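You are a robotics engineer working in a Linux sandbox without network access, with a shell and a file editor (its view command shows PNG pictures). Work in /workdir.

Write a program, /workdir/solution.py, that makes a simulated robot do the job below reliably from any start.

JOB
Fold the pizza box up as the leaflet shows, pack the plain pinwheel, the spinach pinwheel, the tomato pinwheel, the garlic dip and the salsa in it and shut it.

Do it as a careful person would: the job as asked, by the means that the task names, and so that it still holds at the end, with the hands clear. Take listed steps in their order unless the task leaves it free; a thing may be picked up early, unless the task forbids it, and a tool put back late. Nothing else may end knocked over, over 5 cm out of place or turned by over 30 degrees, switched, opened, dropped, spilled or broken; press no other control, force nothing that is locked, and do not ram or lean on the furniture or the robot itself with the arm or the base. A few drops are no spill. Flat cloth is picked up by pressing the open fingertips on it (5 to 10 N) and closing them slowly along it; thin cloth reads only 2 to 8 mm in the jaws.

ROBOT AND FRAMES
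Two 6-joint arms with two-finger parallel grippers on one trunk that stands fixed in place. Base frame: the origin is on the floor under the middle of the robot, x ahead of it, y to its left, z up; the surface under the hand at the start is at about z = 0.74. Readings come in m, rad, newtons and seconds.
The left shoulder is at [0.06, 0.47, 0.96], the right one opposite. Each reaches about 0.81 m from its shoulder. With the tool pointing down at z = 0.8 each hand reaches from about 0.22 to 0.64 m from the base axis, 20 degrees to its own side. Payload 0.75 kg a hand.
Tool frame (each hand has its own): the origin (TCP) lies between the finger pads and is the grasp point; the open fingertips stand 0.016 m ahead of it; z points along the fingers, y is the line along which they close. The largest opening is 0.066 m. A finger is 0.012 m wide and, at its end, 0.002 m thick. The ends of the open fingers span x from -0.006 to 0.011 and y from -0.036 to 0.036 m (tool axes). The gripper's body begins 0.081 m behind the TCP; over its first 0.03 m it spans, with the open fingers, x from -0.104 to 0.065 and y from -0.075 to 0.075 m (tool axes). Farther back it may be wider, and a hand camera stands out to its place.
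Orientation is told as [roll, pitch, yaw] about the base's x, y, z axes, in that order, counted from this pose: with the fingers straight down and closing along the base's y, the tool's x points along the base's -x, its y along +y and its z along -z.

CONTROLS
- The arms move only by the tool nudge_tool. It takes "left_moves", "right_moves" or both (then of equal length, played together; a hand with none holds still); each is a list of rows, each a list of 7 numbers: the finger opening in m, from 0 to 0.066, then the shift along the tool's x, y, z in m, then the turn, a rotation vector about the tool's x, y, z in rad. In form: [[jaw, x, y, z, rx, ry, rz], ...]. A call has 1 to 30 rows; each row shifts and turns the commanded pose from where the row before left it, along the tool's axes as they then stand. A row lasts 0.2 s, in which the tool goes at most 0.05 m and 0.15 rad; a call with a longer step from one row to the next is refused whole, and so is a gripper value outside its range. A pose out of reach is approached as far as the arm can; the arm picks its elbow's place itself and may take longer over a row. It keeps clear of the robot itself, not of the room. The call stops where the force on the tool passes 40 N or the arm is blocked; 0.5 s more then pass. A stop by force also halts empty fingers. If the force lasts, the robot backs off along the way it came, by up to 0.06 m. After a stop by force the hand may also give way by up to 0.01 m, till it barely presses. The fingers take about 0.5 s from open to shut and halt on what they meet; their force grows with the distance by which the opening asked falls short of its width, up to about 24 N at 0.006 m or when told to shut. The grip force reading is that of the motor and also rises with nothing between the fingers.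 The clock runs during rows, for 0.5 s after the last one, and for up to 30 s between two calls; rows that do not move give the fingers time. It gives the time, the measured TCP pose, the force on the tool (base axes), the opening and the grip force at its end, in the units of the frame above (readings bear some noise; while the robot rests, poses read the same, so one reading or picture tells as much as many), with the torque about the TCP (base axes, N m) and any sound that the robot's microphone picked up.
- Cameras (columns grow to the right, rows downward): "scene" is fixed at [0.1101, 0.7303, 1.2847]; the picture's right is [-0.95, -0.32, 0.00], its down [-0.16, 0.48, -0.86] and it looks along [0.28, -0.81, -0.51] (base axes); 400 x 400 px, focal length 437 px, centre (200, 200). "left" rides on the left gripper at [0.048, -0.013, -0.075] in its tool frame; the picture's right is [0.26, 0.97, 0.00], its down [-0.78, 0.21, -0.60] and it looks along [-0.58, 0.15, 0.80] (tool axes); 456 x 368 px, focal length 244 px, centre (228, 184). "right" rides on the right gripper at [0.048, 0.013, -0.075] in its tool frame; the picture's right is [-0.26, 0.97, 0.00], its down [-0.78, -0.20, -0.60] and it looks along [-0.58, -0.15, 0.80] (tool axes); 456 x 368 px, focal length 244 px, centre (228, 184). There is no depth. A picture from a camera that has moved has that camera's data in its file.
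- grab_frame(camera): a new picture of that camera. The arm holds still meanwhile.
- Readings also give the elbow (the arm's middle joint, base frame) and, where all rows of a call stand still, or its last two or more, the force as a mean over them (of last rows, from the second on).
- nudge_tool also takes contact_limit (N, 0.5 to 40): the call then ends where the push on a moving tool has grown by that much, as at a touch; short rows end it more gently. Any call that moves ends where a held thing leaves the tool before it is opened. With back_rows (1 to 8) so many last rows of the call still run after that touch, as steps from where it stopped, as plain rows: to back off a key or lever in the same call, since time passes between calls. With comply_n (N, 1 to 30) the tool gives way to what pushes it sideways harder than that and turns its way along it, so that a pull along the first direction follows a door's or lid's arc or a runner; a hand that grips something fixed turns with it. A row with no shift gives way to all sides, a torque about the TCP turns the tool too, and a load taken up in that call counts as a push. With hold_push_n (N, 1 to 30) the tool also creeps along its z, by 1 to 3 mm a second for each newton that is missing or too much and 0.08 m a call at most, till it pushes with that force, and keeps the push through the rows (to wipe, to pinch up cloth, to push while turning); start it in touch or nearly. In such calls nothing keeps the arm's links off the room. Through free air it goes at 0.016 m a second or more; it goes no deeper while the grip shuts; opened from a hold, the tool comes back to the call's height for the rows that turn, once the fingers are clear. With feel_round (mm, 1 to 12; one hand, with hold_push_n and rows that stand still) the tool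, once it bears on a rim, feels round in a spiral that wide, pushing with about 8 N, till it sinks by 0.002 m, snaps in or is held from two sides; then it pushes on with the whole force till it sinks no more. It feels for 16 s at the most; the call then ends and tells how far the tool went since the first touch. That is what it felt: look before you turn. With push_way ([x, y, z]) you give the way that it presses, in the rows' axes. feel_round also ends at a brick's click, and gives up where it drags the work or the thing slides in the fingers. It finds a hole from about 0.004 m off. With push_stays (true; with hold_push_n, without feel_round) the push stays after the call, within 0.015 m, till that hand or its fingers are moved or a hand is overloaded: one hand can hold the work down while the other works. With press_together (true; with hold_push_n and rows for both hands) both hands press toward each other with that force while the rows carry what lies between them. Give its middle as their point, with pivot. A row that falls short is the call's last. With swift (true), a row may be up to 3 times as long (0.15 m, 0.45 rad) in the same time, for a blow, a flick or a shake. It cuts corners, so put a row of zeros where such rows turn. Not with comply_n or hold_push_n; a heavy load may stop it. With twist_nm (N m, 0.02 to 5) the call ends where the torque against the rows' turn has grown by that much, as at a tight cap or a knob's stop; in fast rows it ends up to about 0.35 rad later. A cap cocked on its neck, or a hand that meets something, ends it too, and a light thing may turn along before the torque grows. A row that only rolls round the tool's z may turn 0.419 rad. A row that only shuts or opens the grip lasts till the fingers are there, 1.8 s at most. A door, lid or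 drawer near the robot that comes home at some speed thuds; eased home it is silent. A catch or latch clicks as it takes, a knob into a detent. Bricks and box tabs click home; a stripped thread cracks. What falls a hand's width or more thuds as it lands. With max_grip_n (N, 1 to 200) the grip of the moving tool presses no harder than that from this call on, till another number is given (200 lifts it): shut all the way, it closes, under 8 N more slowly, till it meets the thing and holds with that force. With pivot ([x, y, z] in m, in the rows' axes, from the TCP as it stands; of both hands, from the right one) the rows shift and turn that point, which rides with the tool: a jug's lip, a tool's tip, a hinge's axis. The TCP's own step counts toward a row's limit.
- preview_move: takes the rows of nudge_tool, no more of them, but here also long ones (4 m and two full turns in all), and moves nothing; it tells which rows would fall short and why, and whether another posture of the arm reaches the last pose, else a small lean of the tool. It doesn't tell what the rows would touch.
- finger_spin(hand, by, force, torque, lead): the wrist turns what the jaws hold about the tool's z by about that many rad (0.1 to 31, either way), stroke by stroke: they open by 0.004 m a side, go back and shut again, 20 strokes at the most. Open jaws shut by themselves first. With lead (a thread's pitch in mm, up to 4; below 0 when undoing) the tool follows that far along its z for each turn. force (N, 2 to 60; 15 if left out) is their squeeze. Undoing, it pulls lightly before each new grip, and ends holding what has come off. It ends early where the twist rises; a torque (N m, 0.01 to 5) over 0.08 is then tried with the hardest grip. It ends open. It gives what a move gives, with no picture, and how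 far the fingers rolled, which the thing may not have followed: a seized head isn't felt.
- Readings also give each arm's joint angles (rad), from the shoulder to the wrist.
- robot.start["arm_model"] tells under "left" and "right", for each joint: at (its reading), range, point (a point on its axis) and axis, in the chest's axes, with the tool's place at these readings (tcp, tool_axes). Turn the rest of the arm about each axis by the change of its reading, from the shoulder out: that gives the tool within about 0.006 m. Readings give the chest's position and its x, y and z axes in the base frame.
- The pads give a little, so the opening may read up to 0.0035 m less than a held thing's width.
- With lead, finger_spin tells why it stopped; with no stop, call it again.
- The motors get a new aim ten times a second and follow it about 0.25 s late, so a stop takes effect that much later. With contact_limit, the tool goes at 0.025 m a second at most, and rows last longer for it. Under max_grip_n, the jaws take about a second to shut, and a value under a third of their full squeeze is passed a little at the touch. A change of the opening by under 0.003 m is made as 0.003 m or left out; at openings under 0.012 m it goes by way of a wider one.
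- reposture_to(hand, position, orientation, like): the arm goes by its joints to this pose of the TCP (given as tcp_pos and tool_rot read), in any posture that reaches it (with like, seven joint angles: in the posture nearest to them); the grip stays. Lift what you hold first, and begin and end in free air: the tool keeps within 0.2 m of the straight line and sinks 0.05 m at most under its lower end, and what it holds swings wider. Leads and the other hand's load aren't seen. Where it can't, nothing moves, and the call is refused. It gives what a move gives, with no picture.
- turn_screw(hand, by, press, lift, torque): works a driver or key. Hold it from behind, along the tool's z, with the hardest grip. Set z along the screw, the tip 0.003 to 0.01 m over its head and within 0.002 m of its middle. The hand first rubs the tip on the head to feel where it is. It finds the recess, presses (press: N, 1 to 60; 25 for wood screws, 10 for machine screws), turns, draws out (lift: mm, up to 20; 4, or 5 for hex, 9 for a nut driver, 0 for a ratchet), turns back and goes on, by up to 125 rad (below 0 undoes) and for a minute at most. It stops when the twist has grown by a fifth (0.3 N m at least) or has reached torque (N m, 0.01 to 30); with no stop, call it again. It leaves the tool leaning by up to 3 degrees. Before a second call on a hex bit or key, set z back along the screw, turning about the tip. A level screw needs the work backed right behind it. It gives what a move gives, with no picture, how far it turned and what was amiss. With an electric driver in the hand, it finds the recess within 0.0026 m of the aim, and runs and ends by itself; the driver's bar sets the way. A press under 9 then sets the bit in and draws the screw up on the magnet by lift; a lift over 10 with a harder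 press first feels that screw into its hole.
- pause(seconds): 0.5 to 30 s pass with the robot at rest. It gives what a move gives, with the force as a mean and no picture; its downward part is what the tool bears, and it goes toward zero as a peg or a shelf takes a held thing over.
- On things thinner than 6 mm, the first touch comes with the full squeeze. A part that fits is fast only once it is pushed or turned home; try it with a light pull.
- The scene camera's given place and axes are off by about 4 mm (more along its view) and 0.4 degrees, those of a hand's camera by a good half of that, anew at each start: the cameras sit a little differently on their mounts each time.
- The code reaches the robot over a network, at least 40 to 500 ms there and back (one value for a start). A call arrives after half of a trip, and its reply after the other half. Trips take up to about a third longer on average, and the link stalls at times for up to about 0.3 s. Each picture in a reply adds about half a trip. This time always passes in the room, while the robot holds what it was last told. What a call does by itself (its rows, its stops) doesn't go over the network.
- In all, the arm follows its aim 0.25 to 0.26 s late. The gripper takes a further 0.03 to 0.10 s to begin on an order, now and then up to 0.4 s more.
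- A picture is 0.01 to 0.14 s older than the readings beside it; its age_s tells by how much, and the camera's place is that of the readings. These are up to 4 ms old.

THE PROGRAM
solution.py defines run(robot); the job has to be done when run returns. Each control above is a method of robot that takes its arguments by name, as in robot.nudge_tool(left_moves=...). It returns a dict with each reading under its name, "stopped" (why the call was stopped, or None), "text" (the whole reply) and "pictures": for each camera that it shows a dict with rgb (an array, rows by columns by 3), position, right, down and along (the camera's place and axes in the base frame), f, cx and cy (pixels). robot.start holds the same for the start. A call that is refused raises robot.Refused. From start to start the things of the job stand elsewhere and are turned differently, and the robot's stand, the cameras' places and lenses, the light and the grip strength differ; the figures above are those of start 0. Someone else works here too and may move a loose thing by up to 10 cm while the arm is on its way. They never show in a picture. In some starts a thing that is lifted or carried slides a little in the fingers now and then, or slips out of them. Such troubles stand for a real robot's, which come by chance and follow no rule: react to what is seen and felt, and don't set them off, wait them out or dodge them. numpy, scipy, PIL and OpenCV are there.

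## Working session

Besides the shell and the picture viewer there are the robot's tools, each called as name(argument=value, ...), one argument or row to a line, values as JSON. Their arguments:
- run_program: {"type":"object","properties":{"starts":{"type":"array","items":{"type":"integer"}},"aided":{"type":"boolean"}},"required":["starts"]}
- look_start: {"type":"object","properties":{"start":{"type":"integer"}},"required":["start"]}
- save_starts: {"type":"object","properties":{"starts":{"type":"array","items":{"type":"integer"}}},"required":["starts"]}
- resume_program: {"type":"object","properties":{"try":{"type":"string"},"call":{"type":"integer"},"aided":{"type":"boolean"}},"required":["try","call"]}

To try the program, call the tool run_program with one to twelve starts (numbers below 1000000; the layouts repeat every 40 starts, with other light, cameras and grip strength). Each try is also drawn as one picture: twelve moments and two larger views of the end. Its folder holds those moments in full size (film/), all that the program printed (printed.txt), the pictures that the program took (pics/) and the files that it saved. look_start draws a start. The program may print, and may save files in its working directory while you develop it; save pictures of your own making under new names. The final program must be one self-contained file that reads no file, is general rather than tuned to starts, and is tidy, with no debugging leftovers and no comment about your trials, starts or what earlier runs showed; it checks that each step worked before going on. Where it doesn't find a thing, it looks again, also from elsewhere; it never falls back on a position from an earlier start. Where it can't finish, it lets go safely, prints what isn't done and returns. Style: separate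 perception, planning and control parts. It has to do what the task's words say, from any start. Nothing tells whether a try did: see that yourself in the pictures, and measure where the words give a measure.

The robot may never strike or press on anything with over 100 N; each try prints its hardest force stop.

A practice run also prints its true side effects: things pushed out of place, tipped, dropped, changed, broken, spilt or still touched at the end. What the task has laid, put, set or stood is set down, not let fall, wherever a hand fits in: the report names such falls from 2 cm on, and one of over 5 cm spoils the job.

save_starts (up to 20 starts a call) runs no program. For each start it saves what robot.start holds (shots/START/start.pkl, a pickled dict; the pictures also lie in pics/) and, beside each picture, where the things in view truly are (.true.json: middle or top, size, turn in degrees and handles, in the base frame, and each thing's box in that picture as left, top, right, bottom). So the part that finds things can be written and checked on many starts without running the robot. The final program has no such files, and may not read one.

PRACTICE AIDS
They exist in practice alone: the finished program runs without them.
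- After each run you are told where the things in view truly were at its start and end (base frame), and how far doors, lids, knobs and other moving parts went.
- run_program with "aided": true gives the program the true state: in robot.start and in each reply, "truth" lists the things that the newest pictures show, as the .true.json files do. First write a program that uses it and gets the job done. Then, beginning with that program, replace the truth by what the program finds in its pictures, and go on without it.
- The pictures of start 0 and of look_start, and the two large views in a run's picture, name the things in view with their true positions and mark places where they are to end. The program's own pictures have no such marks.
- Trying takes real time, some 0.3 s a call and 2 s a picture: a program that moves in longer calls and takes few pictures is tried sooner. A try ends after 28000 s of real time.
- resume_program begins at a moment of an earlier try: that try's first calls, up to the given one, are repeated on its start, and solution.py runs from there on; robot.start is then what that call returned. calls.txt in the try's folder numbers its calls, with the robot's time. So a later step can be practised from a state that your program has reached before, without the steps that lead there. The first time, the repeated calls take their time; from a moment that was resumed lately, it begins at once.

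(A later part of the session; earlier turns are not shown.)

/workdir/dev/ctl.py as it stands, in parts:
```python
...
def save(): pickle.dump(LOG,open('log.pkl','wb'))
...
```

```bash
cd /workdir; cat src/*.py > solution.py; cp solution.py tmp/final_v17.py; rm -rf tmp/src_v17; cp -r src tmp/src_v17; python3 -m py_compile solution.py && diff tmp/final_v16.py solution.py; python3 -m pyflakes solution.py 2>&1 | head
```

```text
1303,1304c1303,1305
<         near = [Step(at_crease(box.crease(name), out, grasp.along, up, 50, grasp.flip, grasp.skew, offset=-15), 30)
<                 for out, up in ((length + 38, 50), (length + 14, 7), (length + 9, 5), (length - 15, 4.5))] + [Step(contact, 12)]
---
>         marks = (38, 50, 30), (14, 7, 30), (9, 5, 30), (-15, 4.5, 30), (-17, 7, 11)
>         near = [Step(at_crease(box.crease(name), length + beyond, grasp.along, up, 50, grasp.flip, grasp.skew, -jaw / 2), jaw)
>                 for beyond, up, jaw in marks] + [Step(contact, 0)]
1425,1426c1426,1427
<     """Both fingertips push the lid from behind: first at its far end, then near its crease, so
<     that the back wall is upright before the lid bends over it. To `shut` it, they go on from there."""
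---
>     """Both fingertips push the lid from behind: first at its far end, then near its crease, and then with an
>     upward stroke, whose friction draws the back wall upright. To `shut` the lid, they go on and bend it over."""
1431c1432
<         out = np.interp(slope, (15, 28, 40, 62, 85, 125, 165), (170, 150, 150, 110, 48, 55, 66))
---
>         out = np.interp(slope, (15, 28, 40, 62, 85, 125, 165), (170, 150, 150, 110, 48, 55 if shut else 85, 66))
2433c2434
<             self.handle(rolling(ear), {ear: 6}, 10 if end == "front" else 4)
---
>             self.handle(rolling(ear), {ear: 6}, 10)
2502c2503
<         if self.box.angles["back wall"] > 35:
---
>         if self.box.angles["back wall"] > 33:
python3.13: No module named pyflakes
```

run_program(
  starts=[1052,1059,1061,1024,1025,1026,1027,1028,1029,1030,1031,1032],
)

```text
start 1052: the program ran to its end; ended at 1970 s after 680 calls; force stops 0; side effects: none; picture: runs/101_start1052/film.png
truly, at the start (base frame, m): pizza box middle [0.426, -0.175, 0.741], turned 173.0 degrees; plain pinwheel middle [0.366, 0.091, 0.754], turned 91.0 degrees; pizza box inside top [0.426, -0.177, 0.743], turned 173.0 degrees; spinach pinwheel middle [0.451, 0.092, 0.754], turned 161.0 degrees; tomato pinwheel middle [0.536, 0.093, 0.754], turned -129.0 degrees; garlic dip middle [0.405, 0.173, 0.754], turned -89.0 degrees; salsa middle [0.495, 0.175, 0.754], turned -89.0 degrees; pizza box right side middle [0.306, -0.159, 0.741], turned to 0.0 degrees (shut 90.0, open 0.0); black serving tray middle [0.451, 0.133, 0.746], turned -89.0 degrees; pizza box right front ear middle [0.323, -0.033, 0.741], turned to -0.0 degrees (shut 90.0, open 0.0); pizza box front wall middle [0.442, -0.05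, 0.741], turned to -0.0 degrees (shut 90.0, open 0.0); pizza box inner wall middle [0.45, 0.005, 0.741], turned to 0.0 degrees (shut 90.0, open 0.0); pizza box wall top middle [0.446, -0.022, 0.741], turned to -0.0 degrees (shut 90.0, open 0.0); pizza box right back ear middle [0.29, -0.284, 0.741], turned to 0.0 degrees (shut 90.0, open 0.0); pizza box back wall middle [0.41, -0.3, 0.741], turned to -0.0 degrees (shut 90.0, open 0.0); pizza box left side middle [0.546, -0.191, 0.741], turned to 0.0 degrees (shut 90.0, open 0.0)
truly, at the end (base frame, m): pizza box middle [0.38, -0.103, 0.741], turned -180.0 degrees; plain pinwheel middle [0.42, -0.139, 0.753], turned 154.0 degrees; pizza box inside top [0.38, -0.105, 0.743], turned -180.0 degrees; spinach pinwheel middle [0.342, -0.141, 0.753], turned 137.0 degrees; tomato pinwheel middle [0.377, -0.099, 0.753], turned -157.0 degrees; garlic dip middle [0.418, -0.056, 0.753], turned -109.0 degrees; salsa middle [0.341, -0.059, 0.753], turned 139.0 degrees; small orange t-shirt middle [0.472, 0.418, 0.772], its own corners (two of the hem, then the upper outer ends) [[0.551, 0.423, 0.741], [0.479, 0.415, 0.741], [0.423, 0.517, 0.741], [0.527, 0.341, 0.741]], the middle of its top edge [0.388, 0.441, 0.745], 20% lying open; pizza box right back ear middle [0.312, -0.202, 0.766], turned to 90.2 degrees (shut 90.0, open 0.0); pizza box back wall middle [0.381, -0.205, 0.766], turned to 89.0 degrees (shut 90.0, open 0.0)
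truly, parts that move: pizza box right side turns from 90 (shut) to 0 (open) degrees: 0 at the start, -0.1 to 143.4 on the way, 89.5 at the end; pizza box right front ear turns from 90 (shut) to 0 (open) degrees: -0 at the start, -16.2 to 145.4 on the way, 89.6 at the end; pizza box front wall turns from 90 (shut) to 0 (open) degrees: -0 at the start, -0 to 92.3 on the way, 89.4 at the end; pizza box inner wall turns from 90 (shut) to 0 (open) degrees: 0 at the start, 0 to 110 on the way, 87.8 at the end; pizza box wall top turns from 90 (shut) to 0 (open) degrees: -0 at the start, -0.1 to 97.4 on the way, 91.3 at the end; pizza box right back ear turns from 90 (shut) to 0 (open) degrees: 0 at the start, -18.6 to 147.5 on the way, 90.2 at the end; pizza box back wall turns from 90 (shut) to 0 (open) degrees: -0 at the start, -9 to 90.5 on the way, 89 at the end; pizza box left side turns from 90 (shut) to 0 (open) degrees: 0 at the start, -0.2 to 145.2 on the way, 89.5 at the end
Done: find the blank and the tray
Done: fold the sides up
Done: turn the front ears in
Done: roll the front wall over
Done: turn the back ears in
Done: fold the lid's wings and flap up
Done: fold the back wall up
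Done: pack the pinwheels and the dips
Done: shut the lid

start 1059: the program ran to its end; ended at 1886 s after 716 calls; force stops 0; side effects: none; picture: runs/101_start1059/film.png
truly, at the start (base frame, m): pizza box middle [0.352, -0.148, 0.741], turned 169.0 degrees; plain pinwheel middle [0.298, 0.127, 0.754], turned 83.0 degrees; pizza box inside top [0.352, -0.15, 0.743], turned 169.0 degrees; spinach pinwheel middle [0.383, 0.116, 0.754], turned 153.0 degrees; tomato pinwheel middle [0.467, 0.105, 0.754], turned -137.0 degrees; garlic dip middle [0.349, 0.203, 0.754], turned -97.0 degrees; salsa middle [0.438, 0.192, 0.754], turned -97.0 degrees; black serving tray middle [0.388, 0.157, 0.746], turned -97.0 degrees; pizza box right side middle [0.233, -0.124, 0.741], turned to 0.0 degrees (shut 90.0, open 0.0); pizza box inner wall middle [0.388, 0.03, 0.741], turned to 0.0 degrees (shut 90.0, open 0.0); pizza box right front ear middle [0.259, 0.001, 0.741], turned to -0.0 degrees (shut 90.0, open 0.0); small orange t-shirt middle [0.422, 0.418, 0.772], its own corners (two of the hem, then the upper outer ends) [[0.501, 0.423, 0.741], [0.429, 0.415, 0.741], [0.373, 0.517, 0.741], [0.477, 0.341, 0.741]], the middle of its top edge [0.338, 0.441, 0.745], 20% lying open; pizza box front wall middle [0.377, -0.024, 0.741], turned to -0.0 degrees (shut 90.0, open 0.0); pizza box wall top middle [0.382, 0.003, 0.741], turned to -0.0 degrees (shut 90.0, open 0.0); pizza box right back ear middle [0.208, -0.247, 0.741], turned to 0.0 degrees (shut 90.0, open 0.0); pizza box back wall middle [0.327, -0.272, 0.741], turned to -0.0 degrees (shut 90.0, open 0.0)
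truly, at the end (base frame, m): pizza box middle [0.363, -0.094, 0.741], turned -179.0 degrees; plain pinwheel middle [0.399, -0.126, 0.753], turned 154.0 degrees; pizza box inside top [0.363, -0.095, 0.743], turned -179.0 degrees; spinach pinwheel middle [0.32, -0.131, 0.753], turned 133.0 degrees; tomato pinwheel middle [0.358, -0.087, 0.753], turned -159.0 degrees; garlic dip middle [0.4, -0.048, 0.753], turned 175.0 degrees; salsa middle [0.317, -0.048, 0.753], turned -125.0 degrees; pizza box right back ear middle [0.295, -0.193, 0.766], turned to 89.4 degrees (shut 90.0, open 0.0)
truly, parts that move: pizza box right side turns from 90 (shut) to 0 (open) degrees: 0 at the start, -0.1 to 142.2 on the way, 89.6 at the end; pizza box inner wall turns from 90 (shut) to 0 (open) degrees: 0 at the start, 0 to 109.5 on the way, 89.4 at the end; pizza box right front ear turns from 90 (shut) to 0 (open) degrees: -0 at the start, -13 to 147.3 on the way, 89.6 at the end; pizza box front wall turns from 90 (shut) to 0 (open) degrees: -0 at the start, -0 to 92.6 on the way, 89.4 at the end; pizza box wall top turns from 90 (shut) to 0 (open) degrees: -0 at the start, -0 to 93.9 on the way, 89.8 at the end; pizza box right back ear turns from 90 (shut) to 0 (open) degrees: 0 at the start, -15.3 to 132.7 on the way, 89.4 at the end; pizza box back wall turns from 90 (shut) to 0 (open) degrees: -0 at the start, -3 to 90.5 on the way, 87.5 at the end; pizza box left side turns from 90 (shut) to 0 (open) degrees: 0 at the start, 0 to 143.6 on the way, 89.6 at the end
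Done: find the blank and the tray
Done: fold the sides up
Done: turn the front ears in
Done: roll the front wall over
Done: turn the back ears in
Done: fold the lid's wings and flap up
Done: fold the back wall up
Done: pack the pinwheels and the dips
Done: shut the lid

start 1061: the program ran to its end; ended at 1620 s after 638 calls; force stops 0; side effects: none; picture: runs/101_start1061/film.png
truly, at the start (base frame, m): pizza box middle [0.435, -0.096, 0.741], turned 177.0 degrees; plain pinwheel middle [0.453, 0.198, 0.754], turned 87.0 degrees; pizza box inside top [0.435, -0.098, 0.743], turned 177.0 degrees; spinach pinwheel middle [0.538, 0.193, 0.754], turned 157.0 degrees; tomato pinwheel middle [0.623, 0.189, 0.754], turned -133.0 degrees; garlic dip middle [0.498, 0.278, 0.754], turned -93.0 degrees; salsa middle [0.587, 0.273, 0.754], turned -93.0 degrees; pizza box right side middle [0.314, -0.091, 0.741], turned to 0.0 degrees (shut 90.0, open 0.0); pizza box right front ear middle [0.32, 0.036, 0.741], turned to -0.0 degrees (shut 90.0, open 0.0); pizza box right back ear middle [0.309, -0.217, 0.741], turned to 0.0 degrees (shut 90.0, open 0.0); pizza box front wall middle [0.441, 0.03, 0.741], turned to -0.0 degrees (shut 90.0, open 0.0); pizza box wall top middle [0.442, 0.058, 0.741], turned to -0.0 degrees (shut 90.0, open 0.0); pizza box inner wall middle [0.443, 0.085, 0.741], turned to 0.0 degrees (shut 90.0, open 0.0); pizza box back wall middle [0.43, -0.222, 0.741], turned to -0.0 degrees (shut 90.0, open 0.0); pizza box left side middle [0.557, -0.102, 0.741], turned to 0.0 degrees (shut 90.0, open 0.0); pizza box left front ear middle [0.562, 0.026, 0.741], turned to -0.0 degrees (shut 90.0, open 0.0)
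truly, at the end (base frame, m): pizza box middle [0.375, -0.106, 0.741], turned -179.0 degrees; plain pinwheel middle [0.412, -0.134, 0.753], turned 87.0 degrees; pizza box inside top [0.375, -0.107, 0.743], turned -179.0 degrees; spinach pinwheel middle [0.332, -0.145, 0.753], turned 146.0 degrees; tomato pinwheel middle [0.366, -0.1, 0.753], turned -156.0 degrees; garlic dip middle [0.412, -0.062, 0.753], turned 132.0 degrees; salsa middle [0.331, -0.053, 0.753], turned 124.0 degrees; pizza box right back ear middle [0.307, -0.205, 0.766], turned to 89.5 degrees (shut 90.0, open 0.0)
truly, parts that move: pizza box right side turns from 90 (shut) to 0 (open) degrees: 0 at the start, -0.1 to 142.2 on the way, 89.4 at the end; pizza box right front ear turns from 90 (shut) to 0 (open) degrees: -0 at the start, -13.1 to 147 on the way, 89.6 at the end; pizza box right back ear turns from 90 (shut) to 0 (open) degrees: 0 at the start, -15.9 to 141.1 on the way, 89.5 at the end; pizza box front wall turns from 90 (shut) to 0 (open) degrees: -0 at the start, -0.1 to 92.3 on the way, 89.4 at the end; pizza box wall top turns from 90 (shut) to 0 (open) degrees: -0 at the start, -0 to 97.4 on the way, 92 at the end; pizza box inner wall turns from 90 (shut) to 0 (open) degrees: 0 at the start, 0 to 108.2 on the way, 87.2 at the end; pizza box back wall turns from 90 (shut) to 0 (open) degrees: -0 at the start, -2.9 to 90.5 on the way, 89 at the end; pizza box left side turns from 90 (shut) to 0 (open) degrees: 0 at the start, -0.1 to 144.5 on the way, 89.4 at the end
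Done: find the blank and the tray
Done: fold the sides up
Done: turn the front ears in
Done: roll the front wall over
Done: turn the back ears in
Done: fold the lid's wings and flap up
Done: fold the back wall up
Done: pack the pinwheels and the dips
Done: shut the lid

start 1024: the program ran to its end; ended at 1650 s after 632 calls; force stops 0; side effects: none; picture: runs/101_start1024/film.png
truly, at the start (base frame, m): pizza box middle [0.424, -0.088, 0.741], turned 157.0 degrees; plain pinwheel middle [0.304, 0.202, 0.754], turned 86.0 degrees; pizza box inside top [0.423, -0.09, 0.743], turned 157.0 degrees; spinach pinwheel middle [0.389, 0.196, 0.754], turned 156.0 degrees; tomato pinwheel middle [0.474, 0.191, 0.754], turned -134.0 degrees; garlic dip middle [0.35, 0.281, 0.754], turned -94.0 degrees; salsa middle [0.439, 0.275, 0.754], turned -94.0 degrees; black serving tray middle [0.392, 0.237, 0.746], turned -94.0 degrees; small orange t-shirt middle [0.422, 0.468, 0.772], its own corners (two of the hem, then the upper outer ends) [[0.501, 0.473, 0.741], [0.429, 0.465, 0.741], [0.373, 0.567, 0.741], [0.477, 0.391, 0.741]], the middle of its top edge [0.338, 0.491, 0.745], 20% lying open; pizza box right side middle [0.312, -0.04, 0.741], turned to 0.0 degrees (shut 90.0, open 0.0); pizza box right front ear middle [0.362, 0.077, 0.741], turned to -0.0 degrees (shut 90.0, open 0.0); pizza box front wall middle [0.473, 0.028, 0.741], turned to -0.0 degrees (shut 90.0, open 0.0); pizza box wall top middle [0.484, 0.054, 0.741], turned to -0.0 degrees (shut 90.0, open 0.0); pizza box right back ear middle [0.263, -0.156, 0.741], turned to 0.0 degrees (shut 90.0, open 0.0); pizza box inner wall middle [0.495, 0.079, 0.741], turned to 0.0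 degrees (shut 90.0, open 0.0); pizza box back wall middle [0.374, -0.204, 0.741], turned to -0.0 degrees (shut 90.0, open 0.0)
truly, at the end (base frame, m): pizza box middle [0.38, -0.106, 0.741], turned -174.0 degrees; plain pinwheel middle [0.425, -0.134, 0.753], turned -1.0 degrees; pizza box inside top [0.38, -0.108, 0.743], turned -174.0 degrees; spinach pinwheel middle [0.342, -0.147, 0.753], turned 130.0 degrees; tomato pinwheel middle [0.374, -0.1, 0.753], turned -162.0 degrees; garlic dip middle [0.414, -0.056, 0.753], turned 143.0 degrees; salsa middle [0.334, -0.066, 0.753], turned 130.0 degrees; small orange t-shirt middle [0.422, 0.468, 0.772], its own corners (two of the hem, then the upper outer ends) [[0.501, 0.473, 0.741], [0.429, 0.465, 0.741], [0.373, 0.567, 0.741], [0.477, 0.391, 0.741]], the middle of its top edge [0.338, 0.491, 0.745], 20% lying open; pizza box right back ear middle [0.32, -0.211, 0.766], turned to 89.5 degrees (shut 90.0, open 0.0)
truly, parts that move: pizza box right side turns from 90 (shut) to 0 (open) degrees: 0 at the start, -0.1 to 143.4 on the way, 89.7 at the end; pizza box right front ear turns from 90 (shut) to 0 (open) degrees: -0 at the start, -16.2 to 148.4 on the way, 89.6 at the end; pizza box front wall turns from 90 (shut) to 0 (open) degrees: -0 at the start, -0 to 92.8 on the way, 89.4 at the end; pizza box wall top turns from 90 (shut) to 0 (open) degrees: -0 at the start, -0 to 97.3 on the way, 93.8 at the end; pizza box right back ear turns from 90 (shut) to 0 (open) degrees: 0 at the start, -18.3 to 141.2 on the way, 89.5 at the end; pizza box inner wall turns from 90 (shut) to 0 (open) degrees: 0 at the start, 0 to 102.3 on the way, 85.3 at the end; pizza box back wall turns from 90 (shut) to 0 (open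) degrees: -0 at the start, -3 to 90.5 on the way, 88.7 at the end; pizza box left side turns from 90 (shut) to 0 (open) degrees: 0 at the start, -0.1 to 144.6 on the way, 89.7 at the end
Done: find the blank and the tray
Done: fold the sides up
Done: turn the front ears in
Done: roll the front wall over
Done: turn the back ears in
Done: fold the lid's wings and flap up
Done: fold the back wall up
Done: pack the pinwheels and the dips
Done: shut the lid

start 1025: the program ran to its end; ended at 1716 s after 741 calls; force stops 0; side effects: none; picture: runs/101_start1025/film.png
truly, at the start (base frame, m): pizza box middle [0.403, -0.176, 0.741], turned 179.0 degrees; plain pinwheel middle [0.368, 0.089, 0.754], turned 90.0 degrees; pizza box inside top [0.403, -0.178, 0.743], turned 179.0 degrees; spinach pinwheel middle [0.453, 0.09, 0.754], turned 160.0 degrees; tomato pinwheel middle [0.538, 0.09, 0.754], turned -130.0 degrees; garlic dip middle [0.407, 0.172, 0.754], turned -90.0 degrees; salsa middle [0.497, 0.172, 0.754], turned -90.0 degrees; pizza box right side middle [0.282, -0.173, 0.741], turned to 0.0 degrees (shut 90.0, open 0.0); pizza box right front ear middle [0.285, -0.046, 0.741], turned to -0.0 degrees (shut 90.0, open 0.0); black serving tray middle [0.453, 0.131, 0.746], turned -90.0 degrees; pizza box front wall middle [0.406, -0.05, 0.741], turned to -0.0 degrees (shut 90.0, open 0.0); pizza box wall top middle [0.407, -0.022, 0.741], turned to -0.0 degrees (shut 90.0, open 0.0); pizza box inner wall middle [0.407, 0.005, 0.741], turned to 0.0 degrees (shut 90.0, open 0.0); pizza box right back ear middle [0.279, -0.299, 0.741], turned to 0.0 degrees (shut 90.0, open 0.0); small orange t-shirt middle [0.422, 0.418, 0.772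], its own corners (two of the hem, then the upper outer ends) [[0.501, 0.423, 0.741], [0.429, 0.415, 0.741], [0.373, 0.517, 0.741], [0.477, 0.341, 0.741]], the middle of its top edge [0.338, 0.441, 0.745], 20% lying open; pizza box back wall middle [0.4, -0.303, 0.741], turned to -0.0 degrees (shut 90.0, open 0.0)
truly, at the end (base frame, m): pizza box middle [0.381, -0.103, 0.741], turned -180.0 degrees; plain pinwheel middle [0.419, -0.136, 0.753], turned 155.0 degrees; pizza box inside top [0.381, -0.105, 0.743], turned -180.0 degrees; spinach pinwheel middle [0.339, -0.14, 0.753], turned 136.0 degrees; tomato pinwheel middle [0.377, -0.098, 0.753], turned -155.0 degrees; garlic dip middle [0.418, -0.056, 0.753], turned -107.0 degrees; salsa middle [0.34, -0.056, 0.753], turned -121.0 degrees; pizza box right back ear middle [0.312, -0.202, 0.766], turned to 89.6 degrees (shut 90.0, open 0.0)
truly, parts that move: pizza box right side turns from 90 (shut) to 0 (open) degrees: 0 at the start, -0.1 to 141.5 on the way, 89.6 at the end; pizza box right front ear turns from 90 (shut) to 0 (open) degrees: -0 at the start, -11.5 to 145.8 on the way, 89.6 at the end; pizza box front wall turns from 90 (shut) to 0 (open) degrees: -0 at the start, -0 to 92.5 on the way, 89.4 at the end; pizza box wall top turns from 90 (shut) to 0 (open) degrees: -0 at the start, -0.1 to 93.5 on the way, 92 at the end; pizza box inner wall turns from 90 (shut) to 0 (open) degrees: 0 at the start, 0 to 115.8 on the way, 87.2 at the end; pizza box right back ear turns from 90 (shut) to 0 (open) degrees: 0 at the start, -13.9 to 144.9 on the way, 89.6 at the end; pizza box back wall turns from 90 (shut) to 0 (open) degrees: -0 at the start, -9.9 to 90.5 on the way, 87.6 at the end; pizza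 box left side turns from 90 (shut) to 0 (open) degrees: 0 at the start, -0.1 to 144.6 on the way, 89.5 at the end
Done: find the blank and the tray
Done: fold the sides up
Done: turn the front ears in
roll the front wall over: the inner wall does not go home; trying again
Done: roll the front wall over
Done: turn the back ears in
Done: fold the lid's wings and flap up
Done: fold the back wall up
Done: pack the pinwheels and the dips
Done: shut the lid

start 1026: the program ran to its end; ended at 1645 s after 650 calls; force stops 0; side effects: none; picture: runs/101_start1026/film.png
truly, at the start (base frame, m): pizza box middle [0.393, -0.1, 0.741], turned -162.0 degrees; plain pinwheel middle [0.55, 0.261, 0.754], turned -87.0 degrees; pizza box inside top [0.394, -0.101, 0.743], turned -162.0 degrees; spinach pinwheel middle [0.465, 0.256, 0.754], turned -17.0 degrees; tomato pinwheel middle [0.38, 0.252, 0.754], turned 53.0 degrees; garlic dip middle [0.514, 0.177, 0.754], turned 93.0 degrees; salsa middle [0.425, 0.172, 0.754], turned 93.0 degrees; small orange t-shirt middle [0.472, 0.468, 0.772], its own corners (two of the hem, then the upper outer ends) [[0.551, 0.473, 0.741], [0.479, 0.465, 0.741], [0.422, 0.567, 0.741], [0.527, 0.392, 0.741]], the middle of its top edge [0.388, 0.491, 0.745], 20% lying open; black serving tray middle [0.467, 0.215, 0.746], turned 93.0 degrees; pizza box front wall middle [0.354, 0.02, 0.741], turned to -0.0 degrees (shut 90.0, open 0.0); pizza box wall top middle [0.345, 0.047, 0.741], turned to -0.0 degrees (shut 90.0, open 0.0); pizza box right front ear middle [0.238, -0.016, 0.741], turned to -0.0 degrees (shut 90.0, open 0.0); pizza box right side middle [0.278, -0.138, 0.741], turned to 0.0 degrees (shut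 90.0, open 0.0); pizza box inner wall middle [0.336, 0.073, 0.741], turned to 0.0 degrees (shut 90.0, open 0.0); pizza box left front ear middle [0.468, 0.059, 0.741], turned to -0.0 degrees (shut 90.0, open 0.0); pizza box left side middle [0.508, -0.062, 0.741], turned to 0.0 degrees (shut 90.0, open 0.0)
truly, at the end (base frame, m): pizza box middle [0.368, -0.105, 0.741], turned -178.0 degrees; plain pinwheel middle [0.408, -0.138, 0.753], turned 159.0 degrees; pizza box inside top [0.368, -0.106, 0.743], turned -178.0 degrees; spinach pinwheel middle [0.329, -0.143, 0.753], turned -156.0 degrees; tomato pinwheel middle [0.366, -0.098, 0.753], turned 25.0 degrees; garlic dip middle [0.404, -0.06, 0.753], turned 68.0 degrees; salsa middle [0.328, -0.057, 0.753], turned 68.0 degrees; small orange t-shirt middle [0.472, 0.468, 0.772], its own corners (two of the hem, then the upper outer ends) [[0.551, 0.473, 0.741], [0.479, 0.465, 0.741], [0.422, 0.567, 0.741], [0.527, 0.392, 0.741]], the middle of its top edge [0.388, 0.491, 0.745], 20% lying open; pizza box right back ear middle [0.302, -0.205, 0.766], turned to 89.4 degrees (shut 90.0, open 0.0); pizza box back wall middle [0.371, -0.207, 0.766], turned to 87.5 degrees (shut 90.0, open 0.0)
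truly, parts that move: pizza box front wall turns from 90 (shut) to 0 (open) degrees: -0 at the start, -0 to 92.9 on the way, 89.4 at the end; pizza box wall top turns from 90 (shut) to 0 (open) degrees: -0 at the start, -0 to 96.8 on the way, 90.8 at the end; pizza box right front ear turns from 90 (shut) to 0 (open) degrees: -0 at the start, -11.6 to 143.4 on the way, 89.6 at the end; pizza box right side turns from 90 (shut) to 0 (open) degrees: 0 at the start, 0 to 141.6 on the way, 89.6 at the end; pizza box inner wall turns from 90 (shut) to 0 (open) degrees: 0 at the start, 0 to 109.2 on the way, 88.4 at the end; pizza box left front ear turns from 90 (shut) to 0 (open) degrees: -0 at the start, -18.5 to 138.1 on the way, 89.6 at the end; pizza box left side turns from 90 (shut) to 0 (open) degrees: 0 at the start, -0.1 to 144.3 on the way, 89.6 at the end; pizza box back wall turns from 90 (shut) to 0 (open) degrees: -0 at the start, -3 to 90.5 on the way, 87.5 at the end
Done: find the blank and the tray
Done: fold the sides up
Done: turn the front ears in
Done: roll the front wall over
Done: turn the back ears in
Done: fold the lid's wings and flap up
Done: fold the back wall up
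Done: pack the pinwheels and the dips
Done: shut the lid

start 1027: the program ran to its end; ended at 1580 s after 633 calls; force stops 0; side effects: none; picture: runs/101_start1027/film.png
truly, at the start (base frame, m): pizza box middle [0.452, -0.188, 0.741], turned -158.0 degrees; plain pinwheel middle [0.359, 0.116, 0.754], turned 80.0 degrees; pizza box inside top [0.452, -0.189, 0.743], turned -158.0 degrees; spinach pinwheel middle [0.443, 0.1, 0.754], turned 150.0 degrees; tomato pinwheel middle [0.527, 0.085, 0.754], turned -140.0 degrees; garlic dip middle [0.413, 0.189, 0.754], turned -100.0 degrees; salsa middle [0.502, 0.173, 0.754], turned -100.0 degrees; pizza box right front ear middle [0.291, -0.116, 0.741], turned to -0.0 degrees (shut 90.0, open 0.0); pizza box front wall middle [0.403, -0.071, 0.741], turned to -0.0 degrees (shut 90.0, open 0.0); pizza box wall top middle [0.393, -0.045, 0.741], turned to -0.0 degrees (shut 90.0, open 0.0); pizza box inner wall middle [0.382, -0.02, 0.741], turned to 0.0 degrees (shut 90.0, open 0.0); pizza box right side middle [0.34, -0.234, 0.741], turned to 0.0 degrees (shut 90.0, open 0.0); black serving tray middle [0.45, 0.141, 0.746], turned -100.0 degrees; pizza box left front ear middle [0.515, -0.024, 0.741], turned to -0.0 degrees (shut 90.0, open 0.0); pizza box left side middle [0.564, -0.142, 0.741], turned to 0.0 degrees (shut 90.0, open 0.0); small orange t-shirt middle [0.472, 0.418, 0.772], its own corners (two of the hem, then the upper outer ends) [[0.551, 0.423, 0.741], [0.479, 0.415, 0.741], [0.423, 0.517, 0.741], [0.527, 0.341, 0.741]], the middle of its top edge [0.388, 0.441, 0.745], 20% lying open
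truly, at the end (base frame, m): pizza box middle [0.38, -0.1, 0.741], turned -176.0 degrees; plain pinwheel middle [0.423, -0.13, 0.753], turned 96.0 degrees; pizza box inside top [0.38, -0.101, 0.743], turned -176.0 degrees; spinach pinwheel middle [0.338, -0.143, 0.753], turned 127.0 degrees; tomato pinwheel middle [0.373, -0.095, 0.753], turned -163.0 degrees; garlic dip middle [0.413, -0.051, 0.753], turned -118.0 degrees; salsa middle [0.333, -0.059, 0.753], turned -102.0 degrees; pizza box right back ear middle [0.317, -0.203, 0.766], turned to 89.5 degrees (shut 90.0, open 0.0)
truly, parts that move: pizza box right front ear turns from 90 (shut) to 0 (open) degrees: -0 at the start, -13 to 146.6 on the way, 89.6 at the end; pizza box front wall turns from 90 (shut) to 0 (open) degrees: -0 at the start, -0 to 92.4 on the way, 89.4 at the end; pizza box wall top turns from 90 (shut) to 0 (open) degrees: -0 at the start, -0 to 96.5 on the way, 89.8 at the end; pizza box inner wall turns from 90 (shut) to 0 (open) degrees: 0 at the start, 0 to 109.1 on the way, 89.3 at the end; pizza box right side turns from 90 (shut) to 0 (open) degrees: 0 at the start, -0.1 to 142.2 on the way, 89.6 at the end; pizza box left front ear turns from 90 (shut) to 0 (open) degrees: -0 at the start, -18.8 to 146.5 on the way, 89.6 at the end; pizza box left side turns from 90 (shut) to 0 (open) degrees: 0 at the start, 0 to 144.3 on the way, 89.6 at the end; pizza box right back ear turns from 90 (shut) to 0 (open) degrees: 0 at the start, -15.3 to 135.7 on the way, 89.5 at the end
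Done: find the blank and the tray
Done: fold the sides up
Done: turn the front ears in
Done: roll the front wall over
Done: turn the back ears in
Done: fold the lid's wings and flap up
Done: fold the back wall up
Done: pack the pinwheels and the dips
Done: shut the lid

start 1028: the program ran to its end; ended at 1586 s after 623 calls; force stops 0; side effects: none; picture: runs/101_start1028/film.png
truly, at the start (base frame, m): pizza box middle [0.386, -0.069, 0.741], turned -176.0 degrees; plain pinwheel middle [0.538, 0.294, 0.754], turned -89.0 degrees; pizza box inside top [0.386, -0.071, 0.743], turned -176.0 degrees; spinach pinwheel middle [0.453, 0.293, 0.754], turned -19.0 degrees; tomato pinwheel middle [0.368, 0.291, 0.754], turned 51.0 degrees; garlic dip middle [0.499, 0.211, 0.754], turned 91.0 degrees; salsa middle [0.409, 0.21, 0.754], turned 91.0 degrees; small orange t-shirt middle [0.422, 0.468, 0.772], its own corners (two of the hem, then the upper outer ends) [[0.501, 0.473, 0.741], [0.429, 0.465, 0.741], [0.372, 0.567, 0.741], [0.477, 0.392, 0.741]], the middle of its top edge [0.338, 0.491, 0.745], 20% lying open; pizza box right side middle [0.265, -0.077, 0.741], turned to 0.0 degrees (shut 90.0, open 0.0); pizza box right front ear middle [0.256, 0.05, 0.741], turned to -0.0 degrees (shut 90.0, open 0.0); pizza box front wall middle [0.377, 0.057, 0.741], turned to -0.0 degrees (shut 90.0, open 0.0); pizza box wall top middle [0.375, 0.085, 0.741], turned to -0.0 degrees (shut 90.0, open 0.0); pizza box inner wall middle [0.373, 0.112, 0.741], turned to 0.0 degrees (shut 90.0, open 0.0); pizza box right back ear middle [0.274, -0.203, 0.741], turned to 0.0 degrees (shut 90.0, open 0.0); black serving tray middle [0.454, 0.252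, 0.746], turned 91.0 degrees; pizza box back wall middle [0.395, -0.195, 0.741], turned to -0.0 degrees (shut 90.0, open 0.0)
truly, at the end (base frame, m): pizza box middle [0.377, -0.112, 0.741], turned -177.0 degrees; plain pinwheel middle [0.416, -0.138, 0.753], turned 156.0 degrees; pizza box inside top [0.377, -0.113, 0.743], turned -177.0 degrees; spinach pinwheel middle [0.338, -0.154, 0.753], turned -161.0 degrees; tomato pinwheel middle [0.371, -0.106, 0.753], turned -67.0 degrees; garlic dip middle [0.409, -0.064, 0.753], turned 64.0 degrees; salsa middle [0.332, -0.065, 0.753], turned 89.0 degrees; small orange t-shirt middle [0.422, 0.468, 0.772], its own corners (two of the hem, then the upper outer ends) [[0.501, 0.473, 0.741], [0.429, 0.465, 0.741], [0.372, 0.567, 0.741], [0.477, 0.392, 0.741]], the middle of its top edge [0.338, 0.491, 0.745], 20% lying open; pizza box right back ear middle [0.313, -0.213, 0.766], turned to 89.7 degrees (shut 90.0, open 0.0)
truly, parts that move: pizza box right side turns from 90 (shut) to 0 (open) degrees: 0 at the start, -0.2 to 143.6 on the way, 89.6 at the end; pizza box right front ear turns from 90 (shut) to 0 (open) degrees: -0 at the start, -16.9 to 143.5 on the way, 89.6 at the end; pizza box front wall turns from 90 (shut) to 0 (open) degrees: -0 at the start, -0 to 92.9 on the way, 89.4 at the end; pizza box wall top turns from 90 (shut) to 0 (open) degrees: -0 at the start, -0 to 96.7 on the way, 92.9 at the end; pizza box inner wall turns from 90 (shut) to 0 (open) degrees: 0 at the start, 0 to 100 on the way, 86.2 at the end; pizza box right back ear turns from 90 (shut) to 0 (open) degrees: 0 at the start, -18.8 to 146.6 on the way, 89.7 at the end; pizza box back wall turns from 90 (shut) to 0 (open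) degrees: -0 at the start, -2.9 to 90.5 on the way, 90.1 at the end; pizza box left front ear turns from 90 (shut) to 0 (open) degrees: -0 at the start, -21.1 to 141.6 on the way, 89.6 at the end
Done: find the blank and the tray
Done: fold the sides up
Done: turn the front ears in
Done: roll the front wall over
Done: turn the back ears in
Done: fold the lid's wings and flap up
Done: fold the back wall up
Done: pack the pinwheels and the dips
Done: shut the lid

start 1029: the program ran to its end; ended at 1811 s after 634 calls; force stops 0; side effects: none; picture: runs/101_start1029/film.png
truly, at the start (base frame, m): pizza box middle [0.427, -0.189, 0.741], turned -164.0 degrees; plain pinwheel middle [0.318, 0.083, 0.754], turned 93.0 degrees; pizza box inside top [0.428, -0.19, 0.743], turned -164.0 degrees; spinach pinwheel middle [0.403, 0.088, 0.754], turned 163.0 degrees; tomato pinwheel middle [0.488, 0.092, 0.754], turned -127.0 degrees; garlic dip middle [0.353, 0.167, 0.754], turned -87.0 degrees; salsa middle [0.443, 0.172, 0.754], turned -87.0 degrees; pizza box right front ear middle [0.275, -0.101, 0.741], turned to -0.0 degrees (shut 90.0, open 0.0); pizza box front wall middle [0.392, -0.067, 0.741], turned to -0.0 degrees (shut 90.0, open 0.0); pizza box wall top middle [0.384, -0.041, 0.741], turned to -0.0 degrees (shut 90.0, open 0.0); pizza box right side middle [0.311, -0.223, 0.741], turned to 0.0 degrees (shut 90.0, open 0.0); pizza box inner wall middle [0.376, -0.014, 0.741], turned to 0.0 degrees (shut 90.0, open 0.0); black serving tray middle [0.401, 0.129, 0.746], turned -87.0 degrees; pizza box left front ear middle [0.507, -0.032, 0.741], turned to -0.0 degrees (shut 90.0, open 0.0); pizza box left side middle [0.543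, -0.154, 0.741], turned to 0.0 degrees (shut 90.0, open 0.0); pizza box right back ear middle [0.347, -0.343, 0.741], turned to 0.0 degrees (shut 90.0, open 0.0)
truly, at the end (base frame, m): pizza box middle [0.383, -0.106, 0.741], turned -175.0 degrees; plain pinwheel middle [0.423, -0.138, 0.753], turned 165.0 degrees; pizza box inside top [0.383, -0.107, 0.743], turned -175.0 degrees; spinach pinwheel middle [0.346, -0.15, 0.753], turned 145.0 degrees; tomato pinwheel middle [0.378, -0.101, 0.753], turned -148.0 degrees; garlic dip middle [0.417, -0.062, 0.753], turned -98.0 degrees; salsa middle [0.338, -0.06, 0.753], turned -112.0 degrees; pizza box right back ear middle [0.323, -0.21, 0.766], turned to 89.5 degrees (shut 90.0, open 0.0)
truly, parts that move: pizza box right front ear turns from 90 (shut) to 0 (open) degrees: -0 at the start, -14.5 to 145.9 on the way, 89.6 at the end; pizza box front wall turns from 90 (shut) to 0 (open) degrees: -0 at the start, -0 to 92.8 on the way, 89.4 at the end; pizza box wall top turns from 90 (shut) to 0 (open) degrees: -0 at the start, -0 to 96.3 on the way, 93.8 at the end; pizza box right side turns from 90 (shut) to 0 (open) degrees: 0 at the start, -0.1 to 142.9 on the way, 89.7 at the end; pizza box inner wall turns from 90 (shut) to 0 (open) degrees: 0 at the start, 0 to 101.1 on the way, 85.3 at the end; pizza box left front ear turns from 90 (shut) to 0 (open) degrees: -0 at the start, -20.4 to 142.4 on the way, 89.6 at the end; pizza box left side turns from 90 (shut) to 0 (open) degrees: 0 at the start, -0.1 to 145 on the way, 89.8 at the end; pizza box right back ear turns from 90 (shut) to 0 (open) degrees: 0 at the start, -17.1 to 141.9 on the way, 89.5 at the end
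Done: find the blank and the tray
Done: fold the sides up
Done: turn the front ears in
Done: roll the front wall over
Done: turn the back ears in
Done: fold the lid's wings and flap up
Done: fold the back wall up
Done: pack the pinwheels and the dips
Done: shut the lid

start 1030: the program ran to its end; ended at 1614 s after 631 calls; force stops 0; side effects: none; picture: runs/101_start1030/film.png
truly, at the start (base frame, m): pizza box middle [0.394, -0.211, 0.741], turned 164.0 degrees; plain pinwheel middle [0.447, 0.158, 0.754], turned -80.0 degrees; pizza box inside top [0.394, -0.213, 0.743], turned 164.0 degrees; spinach pinwheel middle [0.363, 0.143, 0.754], turned -10.0 degrees; tomato pinwheel middle [0.279, 0.129, 0.754], turned 60.0 degrees; garlic dip middle [0.422, 0.071, 0.754], turned 100.0 degrees; salsa middle [0.333, 0.055, 0.754], turned 100.0 degrees; pizza box right side middle [0.278, -0.177, 0.741], turned to 0.0 degrees (shut 90.0, open 0.0); pizza box right front ear middle [0.314, -0.055, 0.741], turned to -0.0 degrees (shut 90.0, open 0.0); pizza box front wall middle [0.43, -0.09, 0.741], turned to -0.0 degrees (shut 90.0, open 0.0); pizza box wall top middle [0.438, -0.063, 0.741], turned to -0.0 degrees (shut 90.0, open 0.0); pizza box inner wall middle [0.446, -0.037, 0.741], turned to 0.0 degrees (shut 90.0, open 0.0); pizza box right back ear middle [0.242, -0.297, 0.741], turned to 0.0 degrees (shut 90.0, open 0.0); pizza box back wall middle [0.358, -0.332, 0.741], turned to -0.0 degrees (shut 90.0, open 0.0); black serving tray middle [0.37, 0.103, 0.746], turned 100.0 degrees; pizza box left side middle [0.51, -0.246, 0.741], turned to 0.0 degrees (shut 90.0, open 0.0)
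truly, at the end (base frame, m): pizza box middle [0.373, -0.121, 0.741], turned -174.0 degrees; plain pinwheel middle [0.414, -0.151, 0.753], turned -177.0 degrees; pizza box inside top [0.373, -0.122, 0.743], turned -174.0 degrees; spinach pinwheel middle [0.34, -0.166, 0.753], turned -130.0 degrees; tomato pinwheel middle [0.367, -0.119, 0.753], turned 103.0 degrees; garlic dip middle [0.405, -0.072, 0.753], turned 87.0 degrees; salsa middle [0.328, -0.079, 0.753], turned 92.0 degrees; pizza box right back ear middle [0.315, -0.226, 0.766], turned to 89.5 degrees (shut 90.0, open 0.0); pizza box back wall middle [0.385, -0.223, 0.766], turned to 87.5 degrees (shut 90.0, open 0.0)
truly, parts that move: pizza box right side turns from 90 (shut) to 0 (open) degrees: 0 at the start, -0.1 to 142.5 on the way, 89.6 at the end; pizza box right front ear turns from 90 (shut) to 0 (open) degrees: -0 at the start, -13.6 to 147.2 on the way, 89.6 at the end; pizza box front wall turns from 90 (shut) to 0 (open) degrees: -0 at the start, -0 to 92.3 on the way, 89.4 at the end; pizza box wall top turns from 90 (shut) to 0 (open) degrees: -0 at the start, -0 to 97 on the way, 92.5 at the end; pizza box inner wall turns from 90 (shut) to 0 (open) degrees: 0 at the start, 0 to 109.3 on the way, 86.7 at the end; pizza box right back ear turns from 90 (shut) to 0 (open) degrees: 0 at the start, -16.1 to 142 on the way, 89.5 at the end; pizza box back wall turns from 90 (shut) to 0 (open) degrees: -0 at the start, -3 to 90.5 on the way, 87.5 at the end; pizza box left side turns from 90 (shut) to 0 (open) degrees: 0 at the start, -0.1 to 144.1 on the way, 89.6 at the end
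Done: find the blank and the tray
Done: fold the sides up
Done: turn the front ears in
Done: roll the front wall over
Done: turn the back ears in
Done: fold the lid's wings and flap up
Done: fold the back wall up
Done: pack the pinwheels and the dips
Done: shut the lid

start 1031: the program ran to its end; ended at 1541 s after 630 calls; force stops 0; side effects: none; picture: runs/101_start1031/film.png
truly, at the start (base frame, m): pizza box middle [0.315, -0.162, 0.741], turned -158.0 degrees; plain pinwheel middle [0.52, 0.192, 0.754], turned -103.0 degrees; pizza box inside top [0.316, -0.164, 0.743], turned -158.0 degrees; spinach pinwheel middle [0.437, 0.21, 0.754], turned -33.0 degrees; tomato pinwheel middle [0.354, 0.229, 0.754], turned 37.0 degrees; garlic dip middle [0.463, 0.12, 0.754], turned 77.0 degrees; salsa middle [0.375, 0.14, 0.754], turned 77.0 degrees; small orange t-shirt middle [0.372, 0.418, 0.772], its own corners (two of the hem, then the upper outer ends) [[0.451, 0.423, 0.741], [0.379, 0.415, 0.741], [0.323, 0.517, 0.741], [0.427, 0.341, 0.741]], the middle of its top edge [0.288, 0.441, 0.745], 20% lying open; black serving tray middle [0.428, 0.17, 0.746], turned 77.0 degrees; pizza box front wall middle [0.269, -0.045, 0.741], turned to -0.0 degrees (shut 90.0, open 0.0); pizza box wall top middle [0.258, -0.019, 0.741], turned to -0.0 degrees (shut 90.0, open 0.0); pizza box inner wall middle [0.248, 0.007, 0.741], turned to 0.0 degrees (shut 90.0, open 0.0); pizza box left front ear middle [0.381, 0.001, 0.741], turned to -0.0 degrees (shut 90.0, open 0.0); pizza box right side middle [0.202, -0.207, 0.741], turned to 0.0 degrees (shut 90.0, open 0.0); pizza box left side middle [0.428, -0.118, 0.741], turned to 0.0 degrees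 (shut 90.0, open 0.0); pizza box back wall middle [0.361, -0.28, 0.741], turned to -0.0 degrees (shut 90.0, open 0.0)
truly, at the end (base frame, m): pizza box middle [0.383, -0.091, 0.741], turned -179.0 degrees; plain pinwheel middle [0.422, -0.124, 0.753], turned 155.0 degrees; pizza box inside top [0.383, -0.093, 0.743], turned -179.0 degrees; spinach pinwheel middle [0.341, -0.13, 0.753], turned -60.0 degrees; tomato pinwheel middle [0.383, -0.085, 0.753], turned -84.0 degrees; garlic dip middle [0.419, -0.044, 0.753], turned 63.0 degrees; salsa middle [0.338, -0.047, 0.753], turned 86.0 degrees; small orange t-shirt middle [0.372, 0.418, 0.772], its own corners (two of the hem, then the upper outer ends) [[0.451, 0.423, 0.741], [0.379, 0.415, 0.741], [0.323, 0.517, 0.741], [0.427, 0.341, 0.741]], the middle of its top edge [0.288, 0.441, 0.745], 20% lying open
truly, parts that move: pizza box front wall turns from 90 (shut) to 0 (open) degrees: -0 at the start, -0 to 92.5 on the way, 89.4 at the end; pizza box wall top turns from 90 (shut) to 0 (open) degrees: -0 at the start, -0.1 to 97.1 on the way, 90.3 at the end; pizza box inner wall turns from 90 (shut) to 0 (open) degrees: 0 at the start, 0 to 109.3 on the way, 88.8 at the end; pizza box left front ear turns from 90 (shut) to 0 (open) degrees: -0 at the start, -19.1 to 146.6 on the way, 89.6 at the end; pizza box right side turns from 90 (shut) to 0 (open) degrees: 0 at the start, -0.2 to 141.6 on the way, 89.5 at the end; pizza box left side turns from 90 (shut) to 0 (open) degrees: 0 at the start, -0.1 to 144.5 on the way, 89.4 at the end; pizza box back wall turns from 90 (shut) to 0 (open) degrees: -0 at the start, -2.9 to 90.5 on the way, 89.1 at the end; pizza box right back ear turns from 90 (shut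) to 0 (open) degrees: 0 at the start, -14.1 to 146.7 on the way, 89.5 at the end
Done: find the blank and the tray
Done: fold the sides up
Done: turn the front ears in
Done: roll the front wall over
Done: turn the back ears in
Done: fold the lid's wings and flap up
Done: fold the back wall up
Done: pack the pinwheels and the dips
Done: shut the lid

start 1032: the program ran to its end; ended at 1627 s after 630 calls; force stops 0; side effects: none; picture: runs/101_start1032/film.png
truly, at the start (base frame, m): pizza box middle [0.281, -0.085, 0.741], turned -175.0 degrees; plain pinwheel middle [0.322, 0.208, 0.754], turned 87.0 degrees; pizza box inside top [0.281, -0.087, 0.743], turned -175.0 degrees; spinach pinwheel middle [0.407, 0.204, 0.754], turned 157.0 degrees; tomato pinwheel middle [0.492, 0.2, 0.754], turned -133.0 degrees; garlic dip middle [0.366, 0.288, 0.754], turned -93.0 degrees; salsa middle [0.456, 0.284, 0.754], turned -93.0 degrees; pizza box left side middle [0.402, -0.074, 0.741], turned to 0.0 degrees (shut 90.0, open 0.0); pizza box left front ear middle [0.39, 0.053, 0.741], turned to -0.0 degrees (shut 90.0, open 0.0); pizza box front wall middle [0.269, 0.041, 0.741], turned to -0.0 degrees (shut 90.0, open 0.0); pizza box wall top middle [0.267, 0.068, 0.741], turned to -0.0 degrees (shut 90.0, open 0.0); pizza box inner wall middle [0.264, 0.096, 0.741], turned to 0.0 degrees (shut 90.0, open 0.0); pizza box left back ear middle [0.413, -0.199, 0.741], turned to 0.0 degrees (shut 90.0, open 0.0); pizza box back wall middle [0.293, -0.211, 0.741], turned to -0.0 degrees (shut 90.0, open 0.0); black serving tray middle [0.409, 0.245, 0.746], turned -93.0 degrees; small orange t-shirt middle [0.372, 0.518, 0.772], its own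 corners (two of the hem, then the upper outer ends) [[0.451, 0.523, 0.741], [0.379, 0.515, 0.741], [0.323, 0.617, 0.741], [0.427, 0.441, 0.741]], the middle of its top edge [0.288, 0.541, 0.745], 20% lying open
truly, at the end (base frame, m): pizza box middle [0.39, -0.094, 0.741], turned 179.0 degrees; plain pinwheel middle [0.427, -0.129, 0.753], turned 103.0 degrees; pizza box inside top [0.39, -0.096, 0.743], turned 179.0 degrees; spinach pinwheel middle [0.346, -0.133, 0.753], turned 154.0 degrees; tomato pinwheel middle [0.389, -0.091, 0.753], turned 103.0 degrees; garlic dip middle [0.434, -0.049, 0.753], turned 129.0 degrees; salsa middle [0.349, -0.052, 0.753], turned 130.0 degrees; black serving tray middle [0.409, 0.245, 0.746], turned -93.0 degrees
truly, parts that move: pizza box left side turns from 90 (shut) to 0 (open) degrees: 0 at the start, -0.1 to 144.8 on the way, 89.6 at the end; pizza box left front ear turns from 90 (shut) to 0 (open) degrees: -0 at the start, -20 to 146.1 on the way, 89.6 at the end; pizza box front wall turns from 90 (shut) to 0 (open) degrees: -0 at the start, -0 to 92.1 on the way, 89.4 at the end; pizza box wall top turns from 90 (shut) to 0 (open) degrees: -0 at the start, -0 to 97.1 on the way, 91.8 at the end; pizza box inner wall turns from 90 (shut) to 0 (open) degrees: 0 at the start, 0 to 101.4 on the way, 87.4 at the end; pizza box left back ear turns from 90 (shut) to 0 (open) degrees: 0 at the start, -21.5 to 149 on the way, 89.4 at the end; pizza box back wall turns from 90 (shut) to 0 (open) degrees: -0 at the start, -2.9 to 90.5 on the way, 87.6 at the end; pizza box left lid wing turns from 90 (shut) to 0 (open) degrees: 0 at the start, 0 to 144.3 on the way, 87.9 at the end
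Done: find the blank and the tray
Done: fold the sides up
Done: turn the front ears in
Done: roll the front wall over
Done: turn the back ears in
Done: fold the lid's wings and flap up
Done: fold the back wall up
Done: pack the pinwheels and the dips
Done: shut the lid
```

```bash
cd /workdir; python3 - <<'E'
from PIL import Image, ImageDraw
import glob
S=[1052,1059,1061]+list(range(1024,1033))
W=Image.new('RGB',(1200,780)); V=Image.new('RGB',(1216,736))
for i,s in enumerate(S):
    im=Image.open(f'runs/101_start{s}/film.png').convert('RGB').crop((190,690,490,950))
    ImageDraw.Draw(im).text((3,3),str(s),fill=(255,0,0)); W.paste(im,((i%4)*300,(i//4)*260))
    im=Image.open(sorted(glob.glob(f'runs/101_start{s}/pics/*_right.png'))[-1]).convert('RGB').resize((304,245))
    ImageDraw.Draw(im).text((3,3),str(s),fill=(255,0,0)); V.paste(im,((i%4)*304,(i//4)*245))
W.save('tmp/m101.png'); V.save('tmp/v101.png')
E
cmp solution.py tmp/final_v17.py && cmp solution.py runs/101_start1032/solution.py && echo same; grep -nE "open\(|pickle|truth|imwrite|\.save\(|start [0-9]|trial|earlier run|TODO|debug" solution.py; grep -n "print(" solution.py; sed -n 1,22p solution.py
```

```text
same
2387:                print(f"{goal}: {trouble}; trying again")
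2579:            print("Done:", stages.pop(0)[0])
2581:        print(f"Stopped: {trouble}. Not done: {'; '.join(name for name, _ in stages)}.")
"""Fold a pizza box from its flat blank, pack five things in it and shut it.

Parts of this file: models (arm, gripper, box), perception, planning, control, and the job.
Poses are 4 x 4 matrices in metres; a hand's pose is that of the point midway between its
fingertips. Places on the box are given in millimetres and angles in degrees.
"""
import itertools
import re
from collections import Counter, deque, namedtuple
from contextlib import contextmanager, suppress
from functools import partial

import cv2
import numpy as np
from scipy.optimize import linear_sum_assignment
from scipy.sparse.csgraph import dijkstra
from scipy.spatial.transform import Rotation

# ======================================================================================
# MODELS
# ======================================================================================
```

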